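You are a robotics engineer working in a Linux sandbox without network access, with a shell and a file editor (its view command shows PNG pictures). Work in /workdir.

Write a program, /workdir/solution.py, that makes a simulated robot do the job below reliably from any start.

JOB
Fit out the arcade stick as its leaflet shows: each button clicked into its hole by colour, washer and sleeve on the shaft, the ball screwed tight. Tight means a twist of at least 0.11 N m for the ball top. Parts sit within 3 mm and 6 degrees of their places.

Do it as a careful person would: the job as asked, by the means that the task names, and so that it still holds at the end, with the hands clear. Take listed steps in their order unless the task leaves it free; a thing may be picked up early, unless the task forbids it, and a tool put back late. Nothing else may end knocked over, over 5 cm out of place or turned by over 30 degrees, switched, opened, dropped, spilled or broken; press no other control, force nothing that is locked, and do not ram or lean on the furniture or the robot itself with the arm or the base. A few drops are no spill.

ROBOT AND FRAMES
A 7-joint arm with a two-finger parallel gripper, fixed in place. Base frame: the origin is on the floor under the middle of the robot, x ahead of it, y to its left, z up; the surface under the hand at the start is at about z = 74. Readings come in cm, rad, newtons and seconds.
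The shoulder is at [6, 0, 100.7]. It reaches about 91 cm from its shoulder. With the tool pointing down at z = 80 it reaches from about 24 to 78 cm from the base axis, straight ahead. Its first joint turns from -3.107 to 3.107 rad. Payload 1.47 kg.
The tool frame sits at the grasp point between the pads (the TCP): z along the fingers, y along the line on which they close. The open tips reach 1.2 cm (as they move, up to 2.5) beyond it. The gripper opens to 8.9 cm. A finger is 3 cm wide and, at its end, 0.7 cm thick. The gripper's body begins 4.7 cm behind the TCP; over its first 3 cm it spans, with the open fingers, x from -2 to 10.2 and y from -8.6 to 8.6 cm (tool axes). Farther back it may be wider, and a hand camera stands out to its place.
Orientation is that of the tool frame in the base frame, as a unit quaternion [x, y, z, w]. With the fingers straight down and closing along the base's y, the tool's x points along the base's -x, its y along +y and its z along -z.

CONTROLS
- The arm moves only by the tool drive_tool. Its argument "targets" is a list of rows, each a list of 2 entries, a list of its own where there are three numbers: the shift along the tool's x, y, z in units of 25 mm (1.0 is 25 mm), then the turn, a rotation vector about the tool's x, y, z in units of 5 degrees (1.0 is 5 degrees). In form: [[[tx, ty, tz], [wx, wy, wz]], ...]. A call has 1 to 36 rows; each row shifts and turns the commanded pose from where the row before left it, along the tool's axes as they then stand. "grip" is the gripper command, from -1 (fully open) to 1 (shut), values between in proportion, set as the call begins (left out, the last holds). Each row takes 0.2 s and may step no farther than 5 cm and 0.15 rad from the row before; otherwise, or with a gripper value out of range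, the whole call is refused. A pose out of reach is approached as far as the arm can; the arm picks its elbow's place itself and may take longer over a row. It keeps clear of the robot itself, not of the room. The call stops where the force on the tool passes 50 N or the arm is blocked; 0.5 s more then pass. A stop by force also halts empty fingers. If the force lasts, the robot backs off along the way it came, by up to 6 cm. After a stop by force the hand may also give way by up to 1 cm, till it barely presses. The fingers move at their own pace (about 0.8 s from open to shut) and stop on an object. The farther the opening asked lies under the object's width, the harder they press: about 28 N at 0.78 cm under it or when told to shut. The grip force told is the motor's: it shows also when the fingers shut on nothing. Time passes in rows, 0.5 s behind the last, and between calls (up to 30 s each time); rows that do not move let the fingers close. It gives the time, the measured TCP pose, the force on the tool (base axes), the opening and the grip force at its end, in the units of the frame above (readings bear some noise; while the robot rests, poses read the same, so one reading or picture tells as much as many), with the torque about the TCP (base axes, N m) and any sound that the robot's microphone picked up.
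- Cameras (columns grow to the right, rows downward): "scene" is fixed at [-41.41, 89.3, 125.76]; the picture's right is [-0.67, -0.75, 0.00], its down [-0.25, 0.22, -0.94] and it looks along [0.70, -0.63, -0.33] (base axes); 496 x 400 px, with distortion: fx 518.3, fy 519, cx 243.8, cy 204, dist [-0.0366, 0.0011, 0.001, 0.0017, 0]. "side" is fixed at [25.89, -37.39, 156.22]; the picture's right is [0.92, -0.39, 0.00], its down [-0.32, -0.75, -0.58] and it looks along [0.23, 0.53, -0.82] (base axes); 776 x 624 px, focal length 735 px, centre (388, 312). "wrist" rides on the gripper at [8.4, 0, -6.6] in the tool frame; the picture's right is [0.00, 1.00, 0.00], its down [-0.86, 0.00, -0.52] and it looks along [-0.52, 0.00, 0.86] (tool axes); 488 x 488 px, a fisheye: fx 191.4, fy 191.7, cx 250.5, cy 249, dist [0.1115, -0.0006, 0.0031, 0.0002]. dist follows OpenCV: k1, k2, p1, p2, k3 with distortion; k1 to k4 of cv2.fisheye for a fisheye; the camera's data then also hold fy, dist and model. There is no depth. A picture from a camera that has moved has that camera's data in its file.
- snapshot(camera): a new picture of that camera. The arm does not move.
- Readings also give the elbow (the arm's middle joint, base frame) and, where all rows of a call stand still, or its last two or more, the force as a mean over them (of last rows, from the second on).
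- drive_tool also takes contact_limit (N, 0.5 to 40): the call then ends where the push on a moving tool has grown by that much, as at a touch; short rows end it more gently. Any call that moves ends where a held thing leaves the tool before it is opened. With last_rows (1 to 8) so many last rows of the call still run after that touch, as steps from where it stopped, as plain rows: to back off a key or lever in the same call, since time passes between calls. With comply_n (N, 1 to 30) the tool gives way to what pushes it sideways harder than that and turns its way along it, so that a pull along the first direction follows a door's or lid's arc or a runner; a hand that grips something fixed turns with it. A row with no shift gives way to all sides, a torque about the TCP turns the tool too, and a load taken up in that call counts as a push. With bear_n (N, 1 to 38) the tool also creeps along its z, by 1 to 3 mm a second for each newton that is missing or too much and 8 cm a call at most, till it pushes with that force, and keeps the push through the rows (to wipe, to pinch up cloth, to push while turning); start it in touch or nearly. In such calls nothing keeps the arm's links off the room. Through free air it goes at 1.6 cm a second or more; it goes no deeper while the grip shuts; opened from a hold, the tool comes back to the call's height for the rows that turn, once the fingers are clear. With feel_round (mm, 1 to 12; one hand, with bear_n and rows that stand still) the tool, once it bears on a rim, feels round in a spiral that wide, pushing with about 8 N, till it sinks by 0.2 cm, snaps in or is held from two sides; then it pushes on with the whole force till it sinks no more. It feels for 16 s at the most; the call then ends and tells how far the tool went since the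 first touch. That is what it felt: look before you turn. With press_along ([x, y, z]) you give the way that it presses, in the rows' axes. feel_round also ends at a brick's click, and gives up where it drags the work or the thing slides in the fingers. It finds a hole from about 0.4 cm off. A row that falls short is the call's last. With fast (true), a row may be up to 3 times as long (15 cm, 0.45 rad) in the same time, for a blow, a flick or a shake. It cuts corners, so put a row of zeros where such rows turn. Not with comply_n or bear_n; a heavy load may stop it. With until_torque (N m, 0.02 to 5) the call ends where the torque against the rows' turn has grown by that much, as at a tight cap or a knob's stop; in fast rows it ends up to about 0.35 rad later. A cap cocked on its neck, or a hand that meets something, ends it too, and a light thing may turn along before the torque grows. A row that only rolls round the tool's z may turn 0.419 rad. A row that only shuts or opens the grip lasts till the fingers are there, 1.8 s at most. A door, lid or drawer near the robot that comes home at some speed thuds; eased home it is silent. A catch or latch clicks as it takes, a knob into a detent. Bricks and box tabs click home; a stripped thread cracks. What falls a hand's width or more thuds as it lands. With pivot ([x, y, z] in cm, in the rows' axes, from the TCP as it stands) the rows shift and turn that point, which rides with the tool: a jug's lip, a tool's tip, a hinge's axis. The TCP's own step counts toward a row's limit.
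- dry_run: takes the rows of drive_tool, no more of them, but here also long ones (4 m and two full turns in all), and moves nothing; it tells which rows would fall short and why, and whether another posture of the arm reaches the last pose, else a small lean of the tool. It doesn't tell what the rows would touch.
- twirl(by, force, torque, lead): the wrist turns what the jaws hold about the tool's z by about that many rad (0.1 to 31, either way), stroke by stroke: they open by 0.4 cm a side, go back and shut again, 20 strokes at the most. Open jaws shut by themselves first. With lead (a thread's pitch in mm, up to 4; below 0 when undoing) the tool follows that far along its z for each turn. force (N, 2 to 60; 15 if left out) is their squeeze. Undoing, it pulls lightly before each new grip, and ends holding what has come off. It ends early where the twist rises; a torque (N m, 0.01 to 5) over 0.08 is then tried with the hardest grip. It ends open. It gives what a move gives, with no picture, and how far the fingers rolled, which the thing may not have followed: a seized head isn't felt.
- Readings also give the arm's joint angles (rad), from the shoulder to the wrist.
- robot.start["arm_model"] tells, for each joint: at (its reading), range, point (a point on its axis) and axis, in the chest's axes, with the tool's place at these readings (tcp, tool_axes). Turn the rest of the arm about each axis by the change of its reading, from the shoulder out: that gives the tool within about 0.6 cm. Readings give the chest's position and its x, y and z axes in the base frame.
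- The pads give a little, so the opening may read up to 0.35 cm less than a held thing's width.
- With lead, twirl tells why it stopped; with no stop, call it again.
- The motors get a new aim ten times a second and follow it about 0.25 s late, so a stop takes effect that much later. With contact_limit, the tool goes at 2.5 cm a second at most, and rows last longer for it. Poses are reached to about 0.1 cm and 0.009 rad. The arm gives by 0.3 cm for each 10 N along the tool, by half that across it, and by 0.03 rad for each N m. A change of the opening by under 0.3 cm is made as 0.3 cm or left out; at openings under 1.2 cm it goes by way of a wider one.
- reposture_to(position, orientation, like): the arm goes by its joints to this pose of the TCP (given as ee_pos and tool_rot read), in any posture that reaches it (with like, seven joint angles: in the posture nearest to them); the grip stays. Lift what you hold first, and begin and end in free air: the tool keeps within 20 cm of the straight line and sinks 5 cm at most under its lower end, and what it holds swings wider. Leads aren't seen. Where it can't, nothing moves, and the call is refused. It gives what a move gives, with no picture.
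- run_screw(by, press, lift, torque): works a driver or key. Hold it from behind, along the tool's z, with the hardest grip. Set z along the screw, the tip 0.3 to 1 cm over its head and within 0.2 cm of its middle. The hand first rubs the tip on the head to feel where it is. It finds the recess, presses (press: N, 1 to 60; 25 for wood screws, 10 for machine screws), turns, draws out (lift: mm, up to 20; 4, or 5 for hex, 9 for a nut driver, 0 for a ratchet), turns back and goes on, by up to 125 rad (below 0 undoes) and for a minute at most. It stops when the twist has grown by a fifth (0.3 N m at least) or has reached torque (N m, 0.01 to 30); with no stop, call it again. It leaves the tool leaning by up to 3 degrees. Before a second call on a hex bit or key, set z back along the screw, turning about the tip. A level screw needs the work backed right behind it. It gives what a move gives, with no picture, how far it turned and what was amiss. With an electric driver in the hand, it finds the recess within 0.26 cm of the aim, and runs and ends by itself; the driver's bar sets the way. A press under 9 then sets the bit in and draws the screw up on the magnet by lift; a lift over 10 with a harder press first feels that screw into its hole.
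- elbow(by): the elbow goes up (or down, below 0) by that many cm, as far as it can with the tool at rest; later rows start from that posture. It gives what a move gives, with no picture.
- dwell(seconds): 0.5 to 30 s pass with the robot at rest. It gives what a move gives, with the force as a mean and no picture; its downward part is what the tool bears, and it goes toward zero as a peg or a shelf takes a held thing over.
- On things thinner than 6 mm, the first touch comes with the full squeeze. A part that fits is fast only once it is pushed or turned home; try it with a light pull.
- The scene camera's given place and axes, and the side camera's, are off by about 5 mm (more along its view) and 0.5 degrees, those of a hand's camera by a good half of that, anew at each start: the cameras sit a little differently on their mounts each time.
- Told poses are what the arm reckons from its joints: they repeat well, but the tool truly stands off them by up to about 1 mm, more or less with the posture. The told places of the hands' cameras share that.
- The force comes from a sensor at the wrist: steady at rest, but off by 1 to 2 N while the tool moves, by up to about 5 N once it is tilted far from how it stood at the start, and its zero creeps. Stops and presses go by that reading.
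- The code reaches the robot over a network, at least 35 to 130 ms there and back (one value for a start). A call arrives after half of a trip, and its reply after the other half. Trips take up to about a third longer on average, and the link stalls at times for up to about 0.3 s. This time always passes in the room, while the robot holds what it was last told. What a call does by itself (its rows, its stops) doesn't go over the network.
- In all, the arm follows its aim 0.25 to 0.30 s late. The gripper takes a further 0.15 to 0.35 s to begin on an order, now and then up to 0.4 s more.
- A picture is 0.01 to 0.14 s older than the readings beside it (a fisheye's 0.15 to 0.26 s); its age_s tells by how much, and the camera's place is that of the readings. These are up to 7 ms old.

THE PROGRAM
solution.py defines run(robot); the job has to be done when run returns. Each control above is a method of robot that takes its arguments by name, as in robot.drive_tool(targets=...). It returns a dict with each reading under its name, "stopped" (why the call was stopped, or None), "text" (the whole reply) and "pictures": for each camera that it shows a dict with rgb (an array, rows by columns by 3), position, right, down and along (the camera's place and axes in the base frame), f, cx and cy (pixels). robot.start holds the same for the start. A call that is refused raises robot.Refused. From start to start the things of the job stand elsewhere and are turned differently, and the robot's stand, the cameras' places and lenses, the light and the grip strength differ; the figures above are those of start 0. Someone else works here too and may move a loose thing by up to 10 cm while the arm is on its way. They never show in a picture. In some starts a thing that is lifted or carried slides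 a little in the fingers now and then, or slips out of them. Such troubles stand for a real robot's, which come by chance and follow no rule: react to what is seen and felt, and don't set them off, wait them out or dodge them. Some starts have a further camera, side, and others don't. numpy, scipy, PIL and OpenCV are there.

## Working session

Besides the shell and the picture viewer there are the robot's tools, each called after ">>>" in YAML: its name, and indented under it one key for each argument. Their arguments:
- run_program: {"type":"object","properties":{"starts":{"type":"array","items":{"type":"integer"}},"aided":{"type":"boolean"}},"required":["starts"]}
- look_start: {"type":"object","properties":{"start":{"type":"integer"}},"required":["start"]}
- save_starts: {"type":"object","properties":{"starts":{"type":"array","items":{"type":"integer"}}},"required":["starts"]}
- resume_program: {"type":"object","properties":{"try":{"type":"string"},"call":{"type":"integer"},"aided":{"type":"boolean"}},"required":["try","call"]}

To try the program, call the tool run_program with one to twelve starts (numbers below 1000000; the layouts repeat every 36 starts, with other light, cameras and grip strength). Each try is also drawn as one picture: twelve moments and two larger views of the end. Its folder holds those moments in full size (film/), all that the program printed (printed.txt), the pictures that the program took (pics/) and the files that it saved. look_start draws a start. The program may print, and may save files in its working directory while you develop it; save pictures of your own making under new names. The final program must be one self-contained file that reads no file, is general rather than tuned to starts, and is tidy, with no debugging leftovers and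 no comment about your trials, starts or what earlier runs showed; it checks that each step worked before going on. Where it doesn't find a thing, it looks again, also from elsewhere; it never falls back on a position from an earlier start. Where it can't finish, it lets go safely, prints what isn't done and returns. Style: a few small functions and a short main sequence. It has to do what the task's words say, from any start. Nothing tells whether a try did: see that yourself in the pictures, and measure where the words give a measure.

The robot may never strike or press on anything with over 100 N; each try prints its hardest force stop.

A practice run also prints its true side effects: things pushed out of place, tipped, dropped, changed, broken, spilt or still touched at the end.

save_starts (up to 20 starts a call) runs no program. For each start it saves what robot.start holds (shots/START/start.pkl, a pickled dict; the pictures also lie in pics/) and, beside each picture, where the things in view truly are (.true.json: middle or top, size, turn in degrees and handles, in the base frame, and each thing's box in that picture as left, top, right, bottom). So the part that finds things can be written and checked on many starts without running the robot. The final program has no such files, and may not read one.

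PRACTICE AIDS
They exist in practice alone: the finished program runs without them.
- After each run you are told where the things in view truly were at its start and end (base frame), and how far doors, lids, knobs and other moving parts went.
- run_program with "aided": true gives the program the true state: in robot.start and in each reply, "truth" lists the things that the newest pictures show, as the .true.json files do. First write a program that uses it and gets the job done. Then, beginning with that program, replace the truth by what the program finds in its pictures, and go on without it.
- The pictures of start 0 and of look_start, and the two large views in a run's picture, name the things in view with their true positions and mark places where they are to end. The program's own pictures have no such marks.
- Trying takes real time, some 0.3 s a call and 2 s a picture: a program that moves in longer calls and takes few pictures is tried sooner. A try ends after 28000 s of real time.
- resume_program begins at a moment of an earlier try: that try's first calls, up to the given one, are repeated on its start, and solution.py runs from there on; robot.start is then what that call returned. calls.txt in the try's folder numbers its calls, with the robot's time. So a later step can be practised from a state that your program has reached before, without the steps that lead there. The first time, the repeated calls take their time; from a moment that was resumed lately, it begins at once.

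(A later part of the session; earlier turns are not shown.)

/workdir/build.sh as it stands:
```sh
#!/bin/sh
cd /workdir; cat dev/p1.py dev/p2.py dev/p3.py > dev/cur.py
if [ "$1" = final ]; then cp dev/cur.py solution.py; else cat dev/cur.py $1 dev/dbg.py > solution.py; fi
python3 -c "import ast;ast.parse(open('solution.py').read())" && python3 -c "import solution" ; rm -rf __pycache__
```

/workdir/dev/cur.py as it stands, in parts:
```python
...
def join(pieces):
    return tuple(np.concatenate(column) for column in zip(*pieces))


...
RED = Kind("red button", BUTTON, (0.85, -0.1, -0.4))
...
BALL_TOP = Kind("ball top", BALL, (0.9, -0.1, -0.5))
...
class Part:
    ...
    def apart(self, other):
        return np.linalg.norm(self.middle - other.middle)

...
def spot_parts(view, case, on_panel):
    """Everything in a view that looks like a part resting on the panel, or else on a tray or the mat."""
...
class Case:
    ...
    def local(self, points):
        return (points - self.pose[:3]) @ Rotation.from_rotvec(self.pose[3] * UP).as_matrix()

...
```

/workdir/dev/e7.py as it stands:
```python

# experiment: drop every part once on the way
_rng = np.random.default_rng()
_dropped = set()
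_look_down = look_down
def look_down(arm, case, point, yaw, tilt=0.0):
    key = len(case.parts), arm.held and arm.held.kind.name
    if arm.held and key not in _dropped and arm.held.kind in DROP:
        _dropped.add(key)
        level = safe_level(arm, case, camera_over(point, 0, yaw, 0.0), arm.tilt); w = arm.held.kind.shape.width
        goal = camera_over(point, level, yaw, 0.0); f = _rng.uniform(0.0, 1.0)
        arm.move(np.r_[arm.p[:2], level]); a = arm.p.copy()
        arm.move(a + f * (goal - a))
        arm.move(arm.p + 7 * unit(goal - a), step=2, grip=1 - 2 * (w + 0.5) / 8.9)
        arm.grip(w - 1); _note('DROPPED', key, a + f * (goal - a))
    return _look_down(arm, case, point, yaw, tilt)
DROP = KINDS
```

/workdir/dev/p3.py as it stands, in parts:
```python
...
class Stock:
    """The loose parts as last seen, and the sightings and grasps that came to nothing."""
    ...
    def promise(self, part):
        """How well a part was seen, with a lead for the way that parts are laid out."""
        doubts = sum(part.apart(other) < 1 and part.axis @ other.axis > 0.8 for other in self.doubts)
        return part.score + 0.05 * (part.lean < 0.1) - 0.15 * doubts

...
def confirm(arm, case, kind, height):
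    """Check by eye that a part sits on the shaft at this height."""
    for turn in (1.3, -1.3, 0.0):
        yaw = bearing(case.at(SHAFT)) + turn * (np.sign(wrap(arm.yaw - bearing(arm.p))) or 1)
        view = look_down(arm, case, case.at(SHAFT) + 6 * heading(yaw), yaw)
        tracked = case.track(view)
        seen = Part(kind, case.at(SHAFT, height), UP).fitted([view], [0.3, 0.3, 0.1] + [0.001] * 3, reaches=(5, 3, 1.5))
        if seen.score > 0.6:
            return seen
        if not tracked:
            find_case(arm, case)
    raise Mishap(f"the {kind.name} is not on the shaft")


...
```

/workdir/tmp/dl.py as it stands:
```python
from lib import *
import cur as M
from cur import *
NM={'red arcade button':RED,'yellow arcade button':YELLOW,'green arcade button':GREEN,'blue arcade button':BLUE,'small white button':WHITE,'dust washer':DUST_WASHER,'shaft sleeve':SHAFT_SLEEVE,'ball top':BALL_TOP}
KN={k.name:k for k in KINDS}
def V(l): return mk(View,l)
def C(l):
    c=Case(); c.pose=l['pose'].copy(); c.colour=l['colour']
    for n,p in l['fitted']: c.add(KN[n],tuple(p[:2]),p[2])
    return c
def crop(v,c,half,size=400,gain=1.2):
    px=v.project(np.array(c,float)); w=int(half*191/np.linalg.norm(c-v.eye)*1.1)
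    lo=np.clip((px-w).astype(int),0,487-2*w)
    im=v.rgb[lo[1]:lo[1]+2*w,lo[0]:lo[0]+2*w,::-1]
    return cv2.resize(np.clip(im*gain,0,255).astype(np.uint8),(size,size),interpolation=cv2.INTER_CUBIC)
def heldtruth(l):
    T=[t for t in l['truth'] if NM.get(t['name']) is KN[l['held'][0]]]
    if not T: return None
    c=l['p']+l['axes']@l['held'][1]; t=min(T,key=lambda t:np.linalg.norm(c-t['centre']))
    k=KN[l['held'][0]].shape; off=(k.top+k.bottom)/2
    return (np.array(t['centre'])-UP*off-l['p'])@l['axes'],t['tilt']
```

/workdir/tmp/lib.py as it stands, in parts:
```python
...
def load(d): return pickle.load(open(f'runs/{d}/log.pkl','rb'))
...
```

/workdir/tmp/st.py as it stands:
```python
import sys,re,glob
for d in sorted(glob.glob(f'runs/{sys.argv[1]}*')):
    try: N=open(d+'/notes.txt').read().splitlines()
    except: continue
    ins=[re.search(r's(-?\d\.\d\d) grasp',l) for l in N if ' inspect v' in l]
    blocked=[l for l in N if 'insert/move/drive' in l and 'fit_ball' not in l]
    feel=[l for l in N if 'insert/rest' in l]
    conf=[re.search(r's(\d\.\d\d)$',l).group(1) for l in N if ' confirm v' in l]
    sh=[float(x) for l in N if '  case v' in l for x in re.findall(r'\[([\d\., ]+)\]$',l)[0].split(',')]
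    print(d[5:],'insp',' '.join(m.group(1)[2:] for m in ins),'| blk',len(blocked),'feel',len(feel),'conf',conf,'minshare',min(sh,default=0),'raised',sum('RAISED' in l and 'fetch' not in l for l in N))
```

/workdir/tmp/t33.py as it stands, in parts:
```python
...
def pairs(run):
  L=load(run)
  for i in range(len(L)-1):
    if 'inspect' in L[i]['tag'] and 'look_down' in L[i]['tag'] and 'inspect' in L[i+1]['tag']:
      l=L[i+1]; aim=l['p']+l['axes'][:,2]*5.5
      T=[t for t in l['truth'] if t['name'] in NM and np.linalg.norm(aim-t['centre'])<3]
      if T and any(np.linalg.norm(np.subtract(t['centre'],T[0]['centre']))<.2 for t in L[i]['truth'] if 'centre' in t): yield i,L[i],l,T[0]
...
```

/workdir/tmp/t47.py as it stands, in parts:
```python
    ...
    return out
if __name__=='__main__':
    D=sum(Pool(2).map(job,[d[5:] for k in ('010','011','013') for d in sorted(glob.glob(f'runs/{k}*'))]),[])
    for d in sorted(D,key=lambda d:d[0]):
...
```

>>> run_program:
  starts: [8,24,25]
  aided: true

```text
start 8: the program ran to its end; ended at 820 s after 473 calls; force stops 0; side effects: none; picture: runs/017_start8/film.png
truly, at the start (base frame, cm): arcade stick case middle [45.7, 21.9, 78.7], turned -89.0 degrees; dust washer middle [44.2, 47.0, 75.3], turned -90.0 degrees; shaft sleeve middle [51.0, 54.1, 75.2], turned -96.0 degrees; red arcade button middle [44.2, -9.2, 75.8], turned -90.0 degrees; yellow arcade button middle [31.4, -2.5, 75.8], turned -90.0 degrees; green arcade button middle [37.8, -9.3, 75.8], turned -90.0 degrees; blue arcade button middle [50.6, -2.4, 75.8], turned -90.0 degrees; blue arcade button middle [31.4, -9.3, 75.8], turned -90.0 degrees; green arcade button middle [44.2, -2.4, 75.8], turned -90.0 degrees; red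 arcade button middle [37.8, -2.5, 75.8], turned -90.0 degrees; yellow arcade button middle [50.6, -9.2, 75.8], turned -90.0 degrees; small white button middle [31.4, 47.0, 75.8], turned -90.0 degrees; ball top middle [37.6, 47.0, 76.0], turned -90.0 degrees; button tray middle [41.0, -5.9, 74.5], turned -90.0 degrees; battery cell middle [51.3, -24.4, 74.9], turned -90.0 degrees; battery cell middle [55.3, -24.4, 74.9], turned -90.0 degrees
truly, at the end (base frame, cm): arcade stick case middle [45.7, 21.9, 78.7], turned -89.0 degrees; dust washer middle [45.1, 31.1, 79.9], turned -102.0 degrees; shaft sleeve middle [45.1, 31.1, 81.2], turned -52.0 degrees; red arcade button middle [46.7, 22.7, 79.3], turned -47.0 degrees; yellow arcade button middle [43.6, 11.3, 79.3], turned -59.0 degrees; green arcade button middle [44.1, 18.9, 79.3], turned -48.0 degrees; blue arcade button middle [47.6, 11.3, 79.3], turned -73.0 degrees; blue arcade button middle [42.7, 22.6, 79.3], turned -41.0 degrees; green arcade button middle [48.1, 15.1, 79.3], turned -162.0 degrees; red arcade button middle [44.1, 15.1, 79.3], turned -62.0 degrees; yellow arcade button middle [48.1, 18.9, 79.3], turned -57.0 degrees; small white button middle [52.8, 23.8, 79.3], turned -122.0 degrees; ball top middle [45.2, 31.1, 84.1], turned 148.0 degrees; lever tray middle [41.0, 47.0, 74.6], turned -90.0 degrees; leaflet middle [69.3, 9.8, 87.3], turned -90.0 degrees; duster middle [65.5, 50.8, 76.1], its own corners [[62.3, 47.1, 74.1], [69.0, 41.8, 74.1], [60.4, 45.6, 74.1], [72.3, 54.4, 74.1]], 18% lying open
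The arcade stick is fitted out.

start 24: the program ran to its end; ended at 884 s after 500 calls; force stops 0; side effects: none; picture: runs/017_start24/film.png
truly, at the start (base frame, cm): arcade stick case middle [29.7, 54.3, 78.7], turned -44.0 degrees; dust washer middle [12.2, 71.6, 75.3], turned -45.0 degrees; shaft sleeve middle [16.1, 79.7, 75.6], turned 32.0 degrees; red arcade button middle [50.7, 31.7, 75.8], turned -49.0 degrees; yellow arcade button middle [36.6, 28.5, 75.8], turned -49.0 degrees; green arcade button middle [45.9, 27.5, 75.8], turned -49.0 degrees; blue arcade button middle [51.1, 41.1, 75.8], turned -49.0 degrees; blue arcade button middle [41.1, 23.3, 75.8], turned -49.0 degrees; green arcade button middle [46.3, 36.9, 75.8], turned -49.0 degrees; red arcade button middle [41.4, 32.7, 75.8], turned -49.0 degrees; yellow arcade button middle [55.6, 35.9, 75.8], turned -49.0 degrees; small white button middle [3.1, 62.5, 75.8], turned -45.0 degrees; ball top middle [7.5, 66.9, 76.0], turned -45.0 degrees; button tray middle [46.1, 32.2, 74.5], turned -49.0 degrees; battery cell middle [67.7, 26.1, 74.9], turned -45.0 degrees; battery cell middle [70.5, 28.9, 74.9], turned -45.0 degrees
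truly, at the end (base frame, cm): arcade stick case middle [29.7, 54.3, 78.7], turned -44.0 degrees; dust washer middle [22.8, 60.4, 79.9], turned -53.0 degrees; shaft sleeve middle [22.8, 60.4, 81.2], turned 51.0 degrees; red arcade button middle [29.8, 55.5, 79.3], turned -17.0 degrees; yellow arcade button middle [35.8, 45.3, 79.3], turned -60.0 degrees; green arcade button middle [30.7, 51.0, 79.3], turned -21.0 degrees; blue arcade button middle [38.6, 48.1, 79.3], turned -36.0 degrees; blue arcade button middle [27.0, 52.7, 79.3], turned -18.0 degrees; green arcade button middle [36.3, 51.2, 79.3], turned 63.0 degrees; red arcade button middle [33.5, 48.4, 79.3], turned -31.0 degrees; yellow arcade button middle [33.5, 53.9, 79.3], turned -23.0 degrees; small white button middle [33.5, 60.7, 79.3], turned -72.0 degrees; ball top middle [22.9, 60.4, 84.1], turned -53.0 degrees; lever tray middle [9.9, 69.3, 74.6], turned -45.0 degrees; leaflet middle [53.2, 72.3, 87.3], turned -49.0 degrees; duster middle [24.6, 89.3, 76.1], its own corners [[25.0, 84.4, 74.1], [33.3, 85.4, 74.1], [24.6, 82.1, 74.1], [26.8, 96.6, 74.1]], 18% lying open
Trying again: the red button is not there at a closer look.
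The arcade stick is fitted out.

start 25: the program ran to its end; ended at 827 s after 502 calls; force stops 0; side effects: none; picture: runs/017_start25/film.png
truly, at the start (base frame, cm): arcade stick case middle [50.0, 14.6, 78.7], turned -91.0 degrees; dust washer middle [49.2, 37.0, 75.3], turned -90.0 degrees; shaft sleeve middle [55.5, 33.1, 75.6], turned -132.0 degrees; red arcade button middle [49.3, -18.9, 75.8], turned -93.0 degrees; yellow arcade button middle [36.9, -11.3, 75.8], turned -93.0 degrees; green arcade button middle [42.9, -18.5, 75.8], turned -93.0 degrees; blue arcade button middle [56.1, -12.5, 75.8], turned -93.0 degrees; blue arcade button middle [36.5, -18.1, 75.8], turned -93.0 degrees; green arcade button middle [49.7, -12.1, 75.8], turned -93.0 degrees; red arcade button middle [43.3, -11.7, 75.8], turned -93.0 degrees; yellow arcade button middle [55.7, -19.3, 75.8], turned -93.0 degrees; small white button middle [36.4, 37.0, 75.8], turned -90.0 degrees; ball top middle [42.6, 37.0, 76.0], turned -90.0 degrees; button tray middle [46.3, -15.3, 74.5], turned -93.0 degrees; battery cell middle [56.3, -34.4, 74.9], turned -90.0 degrees; battery cell middle [60.3, -34.4, 74.9], turned -90.0 degrees
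truly, at the end (base frame, cm): arcade stick case middle [49.8, 14.5, 78.7], turned -90.0 degrees; dust washer middle [49.5, 23.7, 79.9], turned -101.0 degrees; shaft sleeve middle [49.4, 23.7, 81.2], turned -158.0 degrees; red arcade button middle [50.8, 15.3, 79.3], turned -46.0 degrees; yellow arcade button middle [47.6, 3.9, 79.3], turned -66.0 degrees; green arcade button middle [48.2, 11.5, 79.3], turned -50.0 degrees; blue arcade button middle [51.6, 3.9, 79.3], turned -76.0 degrees; blue arcade button middle [46.8, 15.3, 79.3], turned -44.0 degrees; green arcade button middle [52.2, 7.7, 79.3], turned -85.0 degrees; red arcade button middle [48.2, 7.7, 79.3], turned -64.0 degrees; yellow arcade button middle [52.2, 11.5, 79.3], turned -55.0 degrees; small white button middle [57.0, 16.3, 79.3], turned -121.0 degrees; ball top middle [49.4, 23.7, 84.1], turned -111.0 degrees; lever tray middle [46.0, 37.0, 74.6], turned -90.0 degrees; leaflet middle [76.9, 7.7, 87.3], turned -104.0 degrees; duster middle [70.5, 40.7, 76.1], its own corners [[67.4, 37.1, 74.1], [74.0, 31.8, 74.1], [65.4, 35.6, 74.1], [77.3, 44.4, 74.1]], 18% lying open
Trying again: the shaft sleeve is not where it was.
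The arcade stick is fitted out.
```

```bash
cd /workdir && python3 tmp/st.py 017; for d in runs/017_*; do echo == $d; grep "JUMP\|SHORT\|unwind\|find_case\|RAISED\|insert/\|fit_button/move\|travel" $d/notes.txt | grep -v " snap " | sed 's/stopped in row.*//' | cut -c1-170; done
```

```text
017_start24 insp 86 80 81 82 82 81 87 72 81 91 82 86 | blk 1 feel 0 conf ['0.98', '0.84', '0.95'] minshare 0.07 raised 1
017_start25 insp 84 79 86 83 82 83 84 74 81 89 93 78 | blk 1 feel 0 conf ['0.67', '0.85', '0.97'] minshare 0.31 raised 1
017_start8 insp 86 78 80 87 84 81 86 78 79 90 95 82 | blk 3 feel 2 conf ['0.96', '0.87', '0.90'] minshare 0.39 raised 0
== runs/017_start24
    0.9 #2 find_case v0 
   37.8 #26 unwind v5  [1.267, -0.084, -0.002, 2.164, 0.002, 1.063, 2.564]
  190.2 #125 JUMP ('insert', 'green button', 2) [-6.2, 2.88, 0.0]
  203.1 #135 find_case v25 
  309.8 #209 JUMP press [-3.6, -3.56, 0.0]
  322.0 #219 find_case v36 
  389.6 #265 inspect RAISED the red button is not there at a closer look open 4.16 [7.71, 66.93, 81.98]
  389.6 #265 fetch RAISED the red button is not there at a closer look open 4.16 [7.71, 66.93, 81.98]
  493.4 #333 JUMP ('insert', 'yellow button', 7) [-6.88, -5.22, 0.0]
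  502.3 #342 find_case v58 
  614.8 #415 JUMP confirm [4.57, -1.97, 0.0]
  619.6 #421 find_case v69 
  648.0 #441 JUMP ('insert', 'shaft sleeve', 10) [0.41, 5.44, 0.0]
  658.8 #450 find_case v76 
  701.0 #478 JUMP ('insert', 'ball top', 10) [-5.66, 4.0, 0.0]
  707.7 #484 find_case v83 
  719.3 #492     insert/insert/move/drive [22.89, 60.41, 86.23] open 3.48 F [0.3, -0.3, 0.1] None 
== runs/017_start25
    0.8 #2 find_case v0 
  171.4 #122 JUMP ('insert', 'green button', 2) [-5.22, -3.04, 0.0]
  177.2 #128 find_case v24 
  307.7 #220 JUMP press [-2.06, 5.39, 0.0]
  324.4 #233 find_case v42 
  437.5 #319 JUMP ('insert', 'yellow button', 7) [-3.72, 1.3, 0.0]
  443.6 #325 find_case v55 
  542.0 #398 JUMP confirm [2.9, 7.03, 0.0]
  549.6 #406 inspect RAISED the shaft sleeve is not where it was open 2.28 [59.69, 25.79, 87.04]
  549.6 #406 fetch RAISED the shaft sleeve is not where it was open 2.28 [59.69, 25.79, 87.04]
  604.2 #441 JUMP ('insert', 'shaft sleeve', 10) [-3.76, 1.15, 0.0]
  614.7 #451 find_case v78 
  654.5 #480 JUMP ('insert', 'ball top', 10) [-4.51, 1.51, 0.0]
  660.0 #486 find_case v85 
  668.8 #494     insert/insert/move/drive [49.3, 23.77, 86.21] open 3.41 F [-0.5, 0.0, 0.5] None 
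== runs/017_start8
    0.8 #2 find_case v0 
  165.5 #112 unwind v19  [0.44, -0.084, -0.019, 2.166, 0.0, 1.061, -0.606]
  186.2 #128 JUMP ('insert', 'green button', 2) [-2.79, -5.44, 0.0]
  194.9 #137 find_case v25 
  288.4 #209     insert/insert/move/drive [42.6, 22.63, 83.54] open 3.29 F [0.1, 0.2, 0.1] None 
  305.0 #210     insert/insert/rest/drive [42.36, 22.59, 82.39] open 3.29 F [0.6, 0.8, 1.1] None 
  308.2 #212 JUMP press [-1.89, 5.53, 0.0]
  320.6 #222 find_case v36 
  361.4 #253     insert/insert/move/drive [44.12, 18.79, 83.52] open 3.29 F [-0.2, 0.5, -0.2] None 
  375.4 #254     insert/insert/rest/drive [43.86, 18.74, 82.43] open 3.29 F [0.7, 0.6, 1.3] None 
  447.1 #309 JUMP ('insert', 'yellow button', 7) [-3.68, 6.85, 0.0]
  452.7 #315 find_case v49 
  553.2 #388 JUMP confirm [1.53, -3.35, 0.0]
  562.1 #397 find_case v61 
  591.1 #416 JUMP ('insert', 'shaft sleeve', 10) [3.89, -6.12, 0.0]
  598.3 #422 find_case v67 
  639.3 #451 JUMP ('insert', 'ball top', 10) [4.19, 0.14, 0.0]
  649.4 #457 find_case v74 
  658.5 #465     insert/insert/move/drive [45.11, 31.04, 86.19] open 3.47 F [0.0, 0.5, 0.3] None 
```

```bash
cd /workdir && sed -i 's/if seen.score > 0.6:/if seen.score > 0.7:/' dev/p3.py && ./build.sh && cat > tmp/t48.py <<'EOF'
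from dl import *
from multiprocessing import Pool
def job(run):
    L=load(run); S=[l for l in L if 'survey' in l['tag']][:6]
    if not S: return ''
    c=C(S[0]); sightings=[spot_parts(V(l),c,False) for l in S]; parts=[]
    for first, second in itertools.combinations(sightings, 2):
        parts += [replace(a if a.score > b.score else b, score=(a.score + b.score) / 2 - 0.1 * a.apart(b)) for a, b in itertools.product(first, second) if a.kind is b.kind and a.kind in (RED,BALL_TOP) and a.apart(b) < 0.9]
    parts.sort(key=lambda p:-p.score); spots=[]
    for p in parts:
        if p.score>.55 and all(p.apart(q)>2 for q in spots): spots.append(p)
    best=lambda s,k:round(float(max([Stock().promise(p) for p in parts if p.kind is k and p.apart(s)<1.7],default=0)),2)
    return run+' '+'  '.join(f"{'B' if c.local(s.centre)[0]<0 else 'r'} red {best(s,RED)} ball {best(s,BALL_TOP)}" for s in spots[:4])
if __name__=='__main__':
    for r in Pool(2).map(job,[d[5:] for k in ('011','013') for d in sorted(glob.glob(f'runs/{k}*'))]): print(r)
EOF
time python3 tmp/t48.py
```

```text
011_start10 r red 1.01 ball 0.97  r red 0.99 ball 0.97  B red 0.87 ball 0.91
011_start11 r red 1.01 ball 0.99  B red 0.92 ball 1.0  r red 0.94 ball 0.91
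011_start12 r red 1.01 ball 0.98  r red 1.0 ball 0.98  B red 0.88 ball 0.99
011_start14 r red 1.01 ball 0.98  B red 0.88 ball 0.99  r red 0.99 ball 0.99

011_start3 B red 0.93 ball 0.99  r red 0.96 ball 0.97  r red 0.95 ball 0.88
011_start7 r red 0.96 ball 0.99  r red 0.99 ball 0.94  B red 0.88 ball 0.99
011_start9 r red 1.01 ball 1.0  r red 0.99 ball 0.96  B red 0.87 ball 0.98
013_start18 r red 1.0 ball 0.98  r red 1.0 ball 0.99  B red 0.85 ball 0.97
013_start19 r red 1.0 ball 1.0  B red 0.9 ball 0.98  r red 0.95 ball 0.93
013_start21 r red 1.0 ball 0.99  r red 0.99 ball 0.97  B red 0.87 ball 0.95
013_start23 r red 1.01 ball 1.0  r red 0.97 ball 0.95  B red 0.88 ball 0.96
013_start24 B red 0.91 ball 1.0  r red 1.0 ball 0.98  r red 0.87 ball 0.89
013_start25 r red 0.99 ball 1.0  r red 1.0 ball 0.97  B red 0.91 ball 0.99
013_start26 B red 0.91 ball 1.0  r red 0.99 ball 0.96  r red 0.98 ball 0.91
013_start8 r red 1.0 ball 0.99  B red 0.87 ball 0.98  r red 0.95 ball 0.93
real	1m5.793s
user	2m0.237s
sys	0m1.923s
```

```bash
cd /workdir && ./build.sh dev/e7.py && cat tmp/dr.py
```

```text
from dl import *
import re
ims=[];lab=[]
for d in sorted(glob.glob(f'runs/{sys.argv[1]}*')):
  L=load(d[5:]); seen={}
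  drops=[(int(re.search(r'#(\d+)',l).group(1)),re.search(r"'(.*)'",l).group(1)) for l in open(d+'/notes.txt') if 'DROPPED' in l]
  for n,name in drops:
    before=[np.array(t['centre']) for l in L if l['n']<n for t in l['truth'] if NM.get(t['name']) is KN[name]]
    best=None
    for l in L:
      if not n+4<l['n']<n+34: continue
      for t in l['truth']:
        if NM.get(t['name']) is KN[name] and min(np.linalg.norm(b-t['centre']) for b in before)>.5:
          v=V(l); c=np.array(t['centre']); k=np.hypot(*(v.eye-c)[:2])+50*(not v.shows(v.project(c[None]))[0])
          if best is None or k<best[0]: best=(k,v,c,t['tilt'],C(l).local(c))
    if best: ims.append(crop(best[1],best[2],5,280,1.2)); lab.append(f'{best[3]} {best[4].round(1).tolist()}')
    else: print(d,n,name,'unseen')
mont(ims,5,280,'tmp/o.png',lab)
```

>>> run_program:
  starts: [22,15,16,17]
  aided: true

```text
start 22: the program ran to its end; ended at 1165 s after 722 calls; force stops 0; side effects: none; picture: runs/018_start22/film.png
truly, at the start (base frame, cm): arcade stick case middle [49.4, 28.4, 78.7], turned 97.0 degrees; dust washer middle [49.2, 52.0, 75.3], turned -90.0 degrees; shaft sleeve middle [56.1, 56.2, 75.6], turned 82.0 degrees; red arcade button middle [50.1, -3.2, 75.8], turned -87.0 degrees; yellow arcade button middle [36.9, 2.9, 75.8], turned -87.0 degrees; green arcade button middle [43.7, -3.5, 75.8], turned -87.0 degrees; blue arcade button middle [56.1, 3.9, 75.8], turned -87.0 degrees; blue arcade button middle [37.3, -3.9, 75.8], turned -87.0 degrees; green arcade button middle [49.7, 3.6, 75.8], turned -87.0 degrees; red arcade button middle [43.3, 3.2, 75.8], turned -87.0 degrees; yellow arcade button middle [56.5, -2.9, 75.8], turned -87.0 degrees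; small white button middle [36.4, 52.0, 75.8], turned -90.0 degrees; ball top middle [42.6, 52.0, 76.0], turned -90.0 degrees; lever tray middle [46.0, 52.0, 74.6], turned -90.0 degrees
truly, at the end (base frame, cm): arcade stick case middle [49.4, 28.4, 78.7], turned 97.0 degrees; dust washer middle [49.2, 52.0, 75.3], turned -90.0 degrees; shaft sleeve middle [56.1, 56.2, 75.6], turned 82.0 degrees; red arcade button middle [48.5, 27.5, 79.3], turned -93.0 degrees; yellow arcade button middle [37.4, 22.0, 75.6], turned -83.0 degrees; green arcade button middle [46.1, 34.9, 79.3], turned -44.0 degrees; blue arcade button middle [46.3, 38.7, 79.3], turned -88.0 degrees; blue arcade button middle [52.4, 28.0, 79.3], turned -90.0 degrees; green arcade button middle [42.7, 45.0, 75.6], turned 100.0 degrees; red arcade button middle [43.3, 3.3, 75.8], turned -87.0 degrees; yellow arcade button middle [46.6, 31.1, 79.3], turned -46.0 degrees; small white button middle [36.4, 52.0, 75.8], turned -90.0 degrees; ball top middle [42.6, 52.0, 76.0], turned -90.0 degrees; rumble motor middle [67.1, -16.8, 75.4], turned -90.0 degrees; gamepad board middle [76.6, -20.6, 75.5], turned -90.0 degrees; board rest middle [76.5, -20.5, 74.6], turned -90.0 degrees
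Trying again: the red button was lost.
Trying again: the yellow button was lost.
Trying again: the green button is not there at a closer look.
Trying again: the green button was lost.
Trying again: the blue button was lost.
Trying again: the blue button was lost.
Trying again: the way is blocked.
Trying again: the green button is not where it was.
Trying again: the way is blocked.
Trying again: the way is blocked.
Trying again: the green button is not where it was.
Trying again: the way is blocked.
Trying again: the way is blocked.
Trying again: the green button is not where it was.
Stopped: the green button is not where it was. Not fitted: green button, red button, yellow button, white button, dust washer, shaft sleeve, ball top.

start 15: the program ran to its end; ended at 1421 s after 898 calls; force stops 0; side effects: none; picture: runs/018_start15/film.png
truly, at the start (base frame, cm): arcade stick case middle [32.2, 55.5, 78.7], turned -41.0 degrees; dust washer middle [12.2, 71.6, 75.3], turned -45.0 degrees; shaft sleeve middle [20.0, 74.2, 75.6], turned -150.0 degrees; red arcade button middle [51.2, 32.5, 75.8], turned -49.0 degrees; yellow arcade button middle [37.1, 29.1, 75.8], turned -49.0 degrees; green arcade button middle [46.4, 28.2, 75.8], turned -49.0 degrees; blue arcade button middle [51.5, 41.8, 75.8], turned -49.0 degrees; blue arcade button middle [41.6, 24.0, 75.8], turned -49.0 degrees; green arcade button middle [46.7, 37.6, 75.8], turned -49.0 degrees; red arcade button middle [41.9, 33.3, 75.8], turned -49.0 degrees; yellow arcade button middle [56.0, 36.7, 75.8], turned -49.0 degrees; small white button middle [3.1, 62.5, 75.8], turned -45.0 degrees; ball top middle [7.5, 66.9, 76.0], turned -45.0 degrees; button tray middle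 [46.5, 32.9, 74.5], turned -49.0 degrees
truly, at the end (base frame, cm): arcade stick case middle [32.2, 55.5, 78.7], turned -41.0 degrees; dust washer middle [12.2, 71.6, 75.3], turned -45.0 degrees; shaft sleeve middle [20.0, 74.2, 75.6], turned -150.0 degrees; red arcade button middle [32.3, 56.8, 79.3], turned -43.0 degrees; yellow arcade button middle [36.1, 55.4, 79.3], turned -30.0 degrees; green arcade button middle [46.5, 46.5, 75.6], turned -81.0 degrees; blue arcade button middle [41.5, 50.0, 79.3], turned -31.0 degrees; blue arcade button middle [29.7, 53.8, 79.3], turned -63.0 degrees; green arcade button middle [39.0, 52.9, 79.3], turned -35.0 degrees; red arcade button middle [41.9, 33.3, 75.8], turned -49.0 degrees; yellow arcade button middle [48.3, 41.1, 76.0], turned 9.0 degrees; small white button middle [3.1, 62.5, 75.8], turned -45.0 degrees; ball top middle [7.5, 66.9, 76.0], turned -45.0 degrees; button tray middle [46.5, 32.9, 74.5], turned -49.0 degrees; leaflet middle [56.6, 66.1, 87.3], turned -45.0 degrees; rumble motor middle [73.5, 35.6, 75.4], turned -45.0 degrees
Trying again: the red button was lost.
Trying again: the yellow button was lost.
Trying again: the green button was lost.
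Trying again: the blue button was lost.
Trying again: the blue button was lost.
Trying again: the way is blocked.
Trying again: the way is blocked.
Trying again: the way is blocked.
Trying again: the way is blocked.
Trying again: the way is blocked.
Trying again: the way is blocked.
Trying again: the way is blocked.
Trying again: the way is blocked.
Stopped: the way is blocked. Not fitted: green button, red button, yellow button, white button, dust washer, shaft sleeve, ball top.

start 16: the program ran to its end; ended at 1555 s after 1057 calls; force stops 0; side effects: none; picture: runs/018_start16/film.png
truly, at the start (base frame, cm): arcade stick case middle [51.5, 11.3, 78.7], turned -86.0 degrees; dust washer middle [49.2, 37.0, 75.3], turned -90.0 degrees; shaft sleeve middle [53.5, 40.1, 75.6], turned 12.0 degrees; red arcade button middle [51.7, -17.8, 75.8], turned -86.0 degrees; yellow arcade button middle [38.4, -11.9, 75.8], turned -86.0 degrees; green arcade button middle [45.3, -18.3, 75.8], turned -86.0 degrees; blue arcade button middle [57.6, -10.6, 75.8], turned -86.0 degrees; blue arcade button middle [38.9, -18.7, 75.8], turned -86.0 degrees; green arcade button middle [51.2, -11.0, 75.8], turned -86.0 degrees; red arcade button middle [44.8, -11.5, 75.8], turned -86.0 degrees; yellow arcade button middle [58.1, -17.3, 75.8], turned -86.0 degrees; small white button middle [36.4, 37.0, 75.8], turned -90.0 degrees; ball top middle [42.6, 37.0, 76.0], turned -90.0 degrees; battery cell middle [56.3, -34.4, 74.9], turned -90.0 degrees; button tray middle [48.3, -14.6, 74.5], turned -86.0 degrees; battery cell middle [60.3, -34.4, 74.9], turned -90.0 degrees
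truly, at the end (base frame, cm): arcade stick case middle [51.5, 11.3, 78.7], turned -86.0 degrees; dust washer middle [49.2, 37.0, 75.3], turned -90.0 degrees; shaft sleeve middle [53.5, 40.1, 75.6], turned 12.0 degrees; red arcade button middle [52.4, 12.2, 79.3], turned -54.0 degrees; yellow arcade button middle [54.1, 8.5, 79.3], turned -55.0 degrees; green arcade button middle [54.4, 4.7, 79.3], turned -53.0 degrees; blue arcade button middle [54.1, 0.9, 79.3], turned -77.0 degrees; blue arcade button middle [48.4, 11.9, 79.3], turned 105.0 degrees; green arcade button middle [50.1, 8.2, 79.3], turned -168.0 degrees; red arcade button middle [50.4, 4.4, 79.3], turned -124.0 degrees; yellow arcade button middle [44.7, 8.6, 81.4], turned 178.0 degrees; small white button middle [36.4, 37.0, 75.8], turned -90.0 degrees; ball top middle [42.6, 37.0, 76.0], turned -90.0 degrees; button tray middle [48.3, -14.6, 74.5], turned -86.0 degrees; leaflet middle [75.6, -4.4, 87.3], turned -92.0 degrees; lever tray middle [46.0, 37.0, 74.6], turned -90.0 degrees
Trying again: the red button is not there at a closer look.
Trying again: the red button was lost.
Trying again: the yellow button was lost.
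Trying again: the green button was lost.
Trying again: the blue button was lost.
Trying again: the blue button was lost.
Trying again: the green button was missed.
Trying again: the green button was missed.
Trying again: the green button was missed.
Trying again: the green button was missed.
Trying again: the green button was lost.
Trying again: the red button is not there at a closer look.
Trying again: the red button was lost.
Stopped: the yellow button could not be turned upright. Not fitted: yellow button, white button, dust washer, shaft sleeve, ball top.

start 17: the program ran to its end; ended at 933 s after 582 calls; force stops 0; side effects: none; picture: runs/018_start17/film.png
truly, at the start (base frame, cm): arcade stick case middle [26.4, 59.4, 78.7], turned -48.0 degrees; dust washer middle [8.6, 75.1, 75.3], turned -45.0 degrees; shaft sleeve middle [14.4, 74.6, 75.6], turned -50.0 degrees; red arcade button middle [50.1, 36.8, 75.8], turned -42.0 degrees; yellow arcade button middle [36.5, 31.9, 75.8], turned -42.0 degrees; green arcade button middle [45.8, 32.1, 75.8], turned -42.0 degrees; blue arcade button middle [49.3, 46.1, 75.8], turned -42.0 degrees; blue arcade button middle [41.5, 27.3, 75.8], turned -42.0 degrees; green arcade button middle [45.1, 41.4, 75.8], turned -42.0 degrees; red arcade button middle [40.8, 36.6, 75.8], turned -42.0 degrees; yellow arcade button middle [54.4, 41.6, 75.8], turned -42.0 degrees; small white button middle [-0.4, 66.0, 75.8], turned -45.0 degrees; ball top middle [4.0, 70.4, 76.0], turned -45.0 degrees
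truly, at the end (base frame, cm): arcade stick case middle [26.4, 59.4, 78.7], turned -48.0 degrees; dust washer middle [8.6, 75.1, 75.3], turned -45.0 degrees; shaft sleeve middle [14.4, 74.6, 75.6], turned -50.0 degrees; red arcade button middle [26.6, 60.7, 79.3], turned -12.0 degrees; yellow arcade button middle [30.6, 28.6, 75.4], turned -139.0 degrees; green arcade button middle [32.7, 55.9, 79.3], turned -14.0 degrees; blue arcade button middle [44.2, 53.2, 75.6], turned -48.0 degrees; blue arcade button middle [34.8, 52.7, 79.3], turned -17.0 degrees; green arcade button middle [38.1, 47.1, 75.8], turned 125.0 degrees; red arcade button middle [40.9, 50.0, 75.4], turned 158.0 degrees; yellow arcade button middle [30.2, 58.8, 79.3], turned -10.0 degrees; small white button middle [-0.4, 66.0, 75.8], turned -45.0 degrees; ball top middle [4.0, 70.4, 76.0], turned -45.0 degrees; leaflet middle [47.2, 71.7, 87.3], turned -44.0 degrees; button tray middle [45.4, 36.7, 74.5], turned -42.0 degrees; rumble motor middle [69.9, 39.1, 75.4], turned -45.0 degrees
Trying again: the red button was lost.
Trying again: the yellow button was lost.
Trying again: the green button was lost.
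Trying again: the blue button was lost.
Trying again: the way is blocked.
Trying again: something is in the way to the blue button.
Trying again: the way is blocked.
Trying again: the way is blocked.
Trying again: the way is blocked.
Trying again: the way is blocked.
Trying again: the way is blocked.
Trying again: the way is blocked.
Stopped: the way is blocked. Not fitted: blue button, green button, red button, yellow button, white button, dust washer, shaft sleeve, ball top.
```

```bash
cd /workdir && python3 tmp/dr.py 018; for d in runs/018_start15 runs/018_start17 runs/018_start22; do echo == $d; grep -v "settled\|placing_pose\|  case v\|seen_in\|fetch v\|survey v\|fetch RAISED" $d/notes.txt | sed 's/stopped in row.*//' | tail -12 | cut -c1-190; done
```

```text
== runs/018_start15
 1184.0 #763 inspect v163 green button[46.15, 46.03, 75.61][-0.63, -0.78, 0.05]s0.68 grasp rel0.04 t0.12
 1192.2 #766     pick/travel/move/drive [45.83, 45.54, 82.3] open 4.24 F [-0.1, -1.1, 1.2] None 
 1192.2 #766 pick RAISED the way is blocked open 4.24 [45.83, 45.54, 82.3]
 1266.0 #813 inspect v177 green button[46.11, 46.07, 75.61][-0.65, -0.76, 0.08]s0.64 grasp rel0.01 t-0.24
 1274.4 #816     pick/travel/move/drive [47.02, 47.06, 82.44] open 4.16 F [-0.1, -0.7, 1.1] None 
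 1274.4 #816 pick RAISED the way is blocked open 4.16 [47.02, 47.06, 82.44]
 1323.3 #844 inspect v185 green button[46.17, 46.0, 75.61][-0.6, -0.8, 0.07]s0.68 grasp rel0.07 t0.12
 1331.6 #847     pick/travel/move/drive [45.83, 45.58, 82.3] open 4.2 F [0.1, -1.0, 1.3] None 
 1331.6 #847 pick RAISED the way is blocked open 4.2 [45.83, 45.58, 82.3]
 1411.7 #894 inspect v199 green button[46.18, 46.03, 75.61][-0.62, -0.78, 0.06]s0.65 grasp rel0.05 t-0.24
 1420.1 #897     pick/travel/move/drive [47.05, 47.08, 82.42] open 4.24 F [-0.5, -1.4, 1.7] None 
 1420.1 #897 pick RAISED the way is blocked open 4.24 [47.05, 47.08, 82.42]
== runs/018_start17
  718.4 #469 inspect v100 blue button[43.82, 53.46, 74.72][0.0, 0.0, -1.0]s0.53 grasp rel2.10 t-0.5
  726.4 #472     pick/travel/move/drive [41.99, 53.69, 82.59] open 4.19 F [0.1, -0.8, 1.7] None 
  726.4 #472 pick RAISED the way is blocked open 4.19 [41.99, 53.69, 82.59]
  773.4 #498     inspect/travel/move/drive [41.23, 55.19, 82.61] open 4.22 F [-0.7, -0.4, 0.7] None 
  773.4 #498 inspect RAISED the way is blocked open 4.22 [41.23, 55.19, 82.61]
  821.7 #524     inspect/travel/move/drive [41.13, 55.32, 82.64] open 4.19 F [-0.6, -0.5, 0.8] None 
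  821.7 #524 inspect RAISED the way is blocked open 4.19 [41.13, 55.32, 82.64]
  876.3 #552 inspect v122 blue button[42.96, 52.28, 75.62][-0.78, -0.61, 0.12]s0.51 grasp rel-0.30 t0.64
  884.9 #555     pick/travel/move/drive [40.32, 50.29, 82.6] open 4.16 F [0.4, -0.1, 0.1] None 
  884.9 #555 pick RAISED the way is blocked open 4.16 [40.32, 50.29, 82.6]
  931.0 #581     inspect/travel/move/drive [41.19, 55.25, 82.6] open 4.16 F [-0.3, 0.0, 0.3] None 
  931.0 #581 inspect RAISED the way is blocked open 4.16 [41.19, 55.25, 82.6]
== runs/018_start22
  936.9 #595     inspect/travel/move/drive [45.94, 45.08, 82.61] open 4.24 F [-0.3, -0.2, 0.9] None 
  936.9 #595 inspect RAISED the way is blocked open 4.24 [45.94, 45.08, 82.61]
  976.5 #619 inspect RAISED the green button is not where it was open 4.24 [73.0, -15.78, 87.39]
 1021.9 #644     inspect/travel/move/drive [46.02, 45.14, 82.61] open 4.29 F [-0.8, -0.7, 1.0] None 
 1021.9 #644 inspect RAISED the way is blocked open 4.29 [46.02, 45.14, 82.61]
 1067.0 #669    SHORT inspect/travel/move/drive [48.31, 40.47, 87.2] [3.058, -1.243, -1.593, 1.51, -1.288, 1.676, -0.422] nrow 6 (row 6: joint 1 at its end (1 is at the shoulder); short by 0
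 1067.9 #670    SHORT travel/unwind/move/drive [48.4, 40.38, 88.39] [3.061, -1.192, -1.616, 1.497, -1.239, 1.662, -0.44] nrow 1 (row 1: joint 1 at its end (1 is at the shoulder); short by 1.
 1072.7 #672 unwind v144  [0.77, -0.084, -0.007, 2.164, 0.0, 1.063, -1.075]
 1079.8 #674     inspect/travel/move/drive [46.0, 44.95, 82.6] open 4.19 F [-0.6, -0.9, 1.0] None 
 1079.8 #674 inspect RAISED the way is blocked open 4.19 [46.0, 44.95, 82.6]
 1118.9 #698 inspect RAISED the green button is not where it was open 4.19 [71.5, -9.57, 87.41]
 1162.1 #721 inspect RAISED the green button is not where it was open 4.24 [73.74, -6.39, 87.18]
```

View /workdir/tmp/o.png

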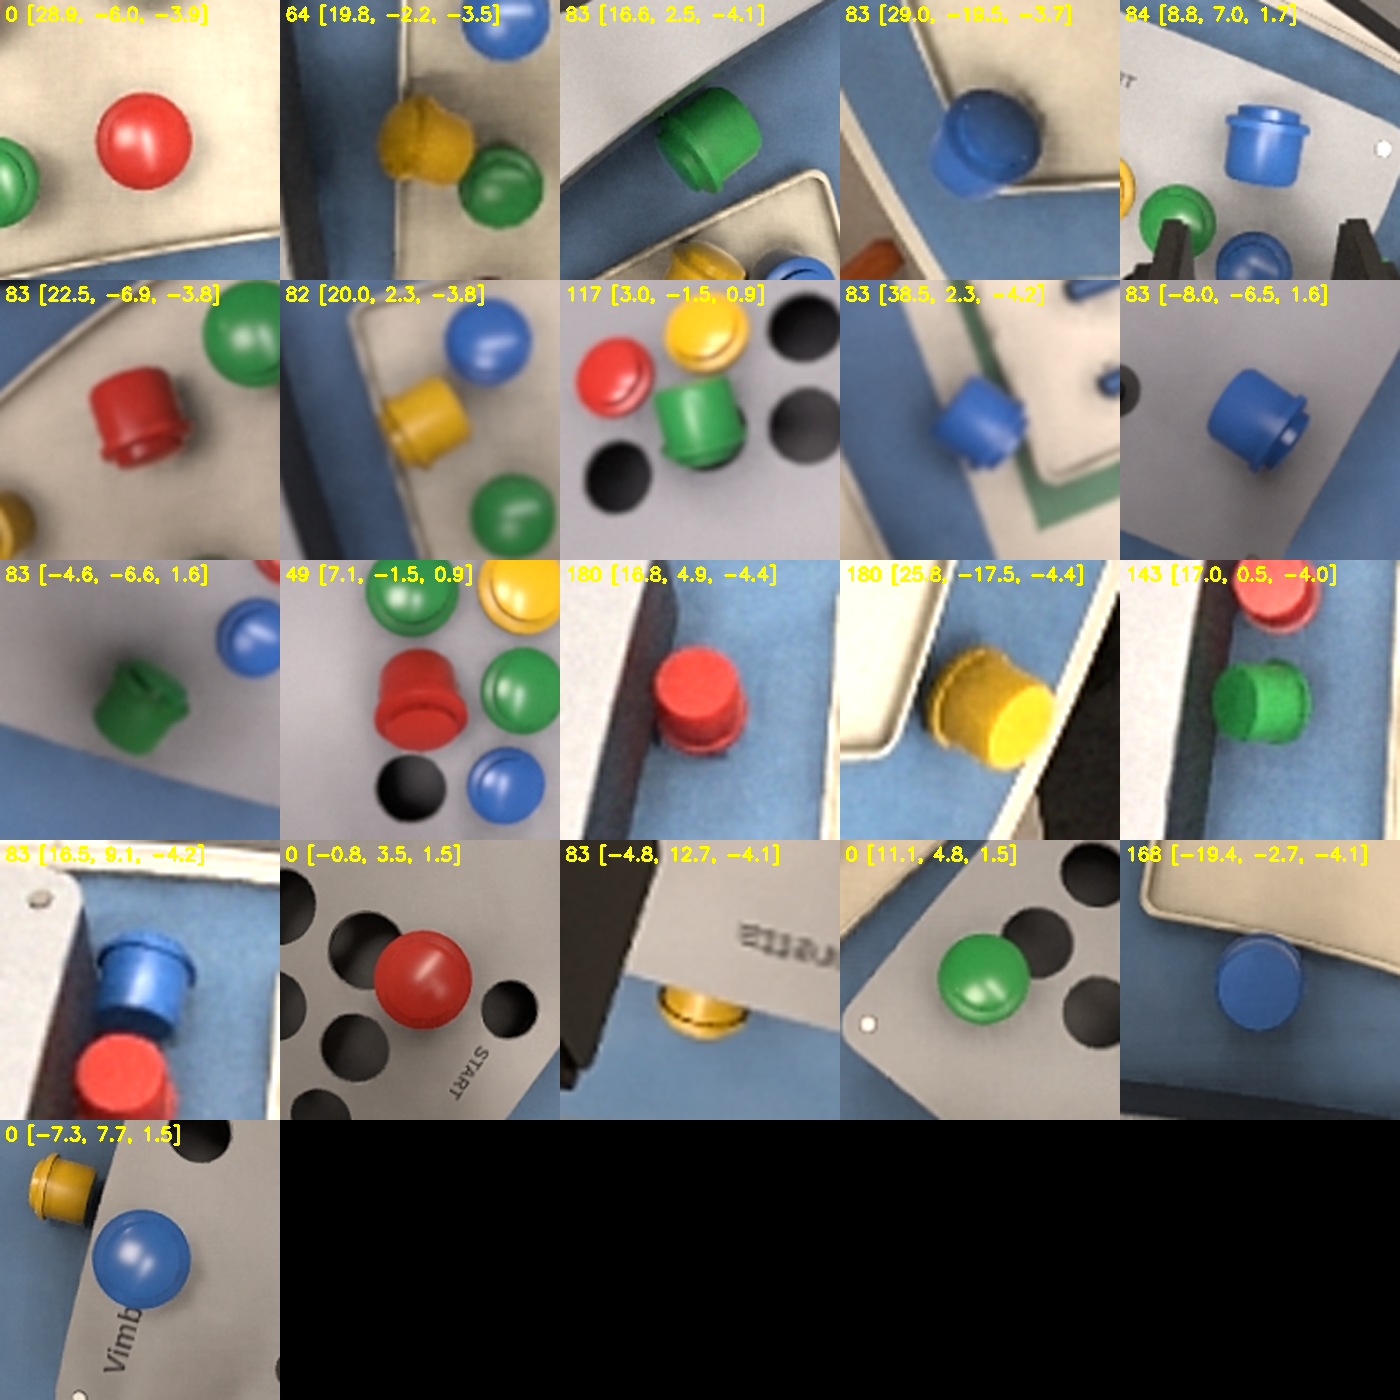

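```bash
cd /workdir && grep -v "settled\|placing_pose\|  case v\|seen_in\|survey v\|fetch RAISED\|set_down/move\|snap" runs/018_start16/notes.txt | sed 's/stopped in row.*//; s/ button//' | tail -44 | cut -c9-140; python3 - <<'EOF'
import sys; sys.path[:0]=['tmp']
from t33 import *
for i,a,b,t in pairs('018_start16'):
    if i>120: print(i+1,t['name'][:6],t['centre'],t['tilt'])
EOF
grep -n "lost\|slipped" -B4 runs/011_start12/notes.txt | cut -c1-200
```

```text
#681 inspect v138 green[58.98, 4.37, 80.55][0.0, -0.0, -1.0]s0.63 grasp rel-0.46 t0.8
#689 pick v139  green[-0.96, 0.03, 2.16][-0.72, 0.0, 0.7]s0.63 3.27
#695 set_down v139 green[44.01, 19.7, 81.45][-0.34, -0.94, 0.07]s2.00
#704 inspect v141 green[44.08, 19.65, 81.45][-0.34, -0.93, 0.14]s0.81 grasp rel-2.39 t-0.24
#712 pick v142  green[-0.05, 0.04, 1.99][0.93, 0.0, -0.37]s0.81 3.31
#718 set_down v142 green[44.01, 19.7, 81.87][-0.0, -0.0, 1.0]s2.00
#726 inspect v144 green[44.03, 19.79, 81.87][-0.0, -0.0, 1.0]s0.80 grasp rel-1.65 t0
#734 pick v145  green[-0.03, 0.02, 2.08][0.0, 0.0, -1.0]s0.80 3.27
#734 fetch v145 
#738 DROPPED (5, 'green') [49.63, 16.84, 88.37]
#741 insert RAISED the green was lost open 2.28 [50.14, 16.56, 88.41]
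#787 inspect v160 green[45.19, 15.28, 81.45][0.99, -0.11, 0.12]s0.73 grasp rel-0.47 t-0.5
#795 pick v161  green[-0.02, -0.02, 2.0][0.81, 0.0, -0.58]s0.73 3.27
#801 set_down v161 green[59.07, 4.41, 81.87][0.0, 0.0, 1.0]s2.00
#809 inspect v163 green[59.0, 4.5, 81.87][0.0, -0.0, 1.0]s0.85 grasp rel-0.75 t0
#817 pick v164  green[0.04, -0.01, 1.99][-0.0, 0.0, -1.0]s0.85 3.27
#817 fetch v164 
#825 insert v165  [0.04, -0.0, -0.88] F [-0.3, 0.0, -0.3]
#840 inspect RAISED the red is not there at a closer look open 4.14 [42.75, 37.02, 81.99]
#868 inspect v175 red[46.19, -11.44, 76.47][-0.0, -0.0, 1.0]s0.55 grasp rel-1.65 t0
#876 pick v176  red[-0.01, 0.02, 2.01][-0.0, 0.0, -1.0]s0.55 3.31
#876 fetch v176 
#880 DROPPED (6, 'red') [48.75, 2.6, 85.68]
#883 insert RAISED the red was lost open 2.28 [50.98, 14.69, 85.7]
#910 inspect v185 red[50.55, 3.54, 81.13][0.12, -0.75, 0.65]s0.68 grasp rel1.68 t0.64
#920 pick v186  red[-0.04, 0.04, 1.98][-0.23, 0.0, -0.97]s0.68 3.27
#920 fetch v186 
#929 insert v187  [0.02, 0.02, -0.83] F [1.1, -2.3, 0.2]
#938 unwind v187  [0.084, -0.087, 0.014, 2.168, 0.0, 1.058, -1.799]
#946 inspect v189 yellow[55.14, -7.74, 76.05][-0.32, 0.94, 0.12]s0.70 grasp rel2.06 t0.12
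#954 pick v190  yellow[0.02, 0.08, 2.06][1.0, 0.0, -0.0]s0.70 3.27
#960 set_down v190 yellow[57.27, 20.78, 81.45][-0.79, 0.61, 0.07]s2.00
#970 inspect v192 yellow[57.38, 20.65, 81.45][-0.77, 0.63, 0.14]s0.77 grasp rel2.07 t-0.24
#978 pick v193  yellow[-0.07, 0.08, 1.96][0.93, 0.0, -0.37]s0.77 3.27
#984 set_down v193 yellow[59.04, 4.37, 81.87][0.0, -0.0, 1.0]s2.00
#993 inspect v195 yellow[59.03, 3.97, 80.55][0.0, -0.0, -1.0]s0.46 grasp rel0.46 t0.8
#1001 pick v196  yellow[-0.9, -0.03, 2.13][-0.72, 0.0, 0.69]s0.46 3.27
#1007 set_down v196 yellow[44.01, 19.75, 81.45][-0.33, -0.94, 0.07]s2.00
#1016 inspect v198 yellow[44.33, 20.98, 81.45][0.33, 0.94, 0.11]s0.83 grasp rel0.71 t-0.5
#1024 pick v199  yellow[0.03, 0.01, 2.02][0.82, 0.0, -0.58]s0.83 3.31
#1030 set_down v199 yellow[44.01, 19.75, 81.87][-0.0, -0.0, 1.0]s2.00
#1039 inspect v201 yellow[44.22, 20.54, 81.45][0.09, 0.99, -0.12]s0.49 grasp rel0.97 t-0.5
#1050 pick v202  yellow[0.02, 0.0, 1.98][0.93, 0.0, -0.37]s0.49 3.31
#1056 set_down v202 yellow[44.73, 7.77, 81.87][-0.0, -0.0, 1.0]s2.00
127 green  [50.3, 8.3, 80.7] 124
130 green  [59.0, 4.4, 81.2] 180
138 green  [59.0, 4.3, 81.2] 180
141 green  [44.3, 20.2, 81.4] 83
144 green  [44.0, 19.8, 81.2] 0
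160 green  [44.6, 15.3, 81.4] 83
163 green  [59.0, 4.5, 81.2] 0
167 ball t [42.6, 37.0, 76.0] 0
175 red ar [46.4, -11.7, 76.0] 83
185 red ar [50.5, 4.1, 80.7] 49
189 yellow [55.4, -8.4, 76.0] 83
192 yellow [57.8, 20.2, 81.4] 84
195 yellow [59.0, 4.4, 81.2] 0
198 yellow [44.1, 20.3, 81.4] 83
201 yellow [43.9, 19.8, 81.2] 0
```

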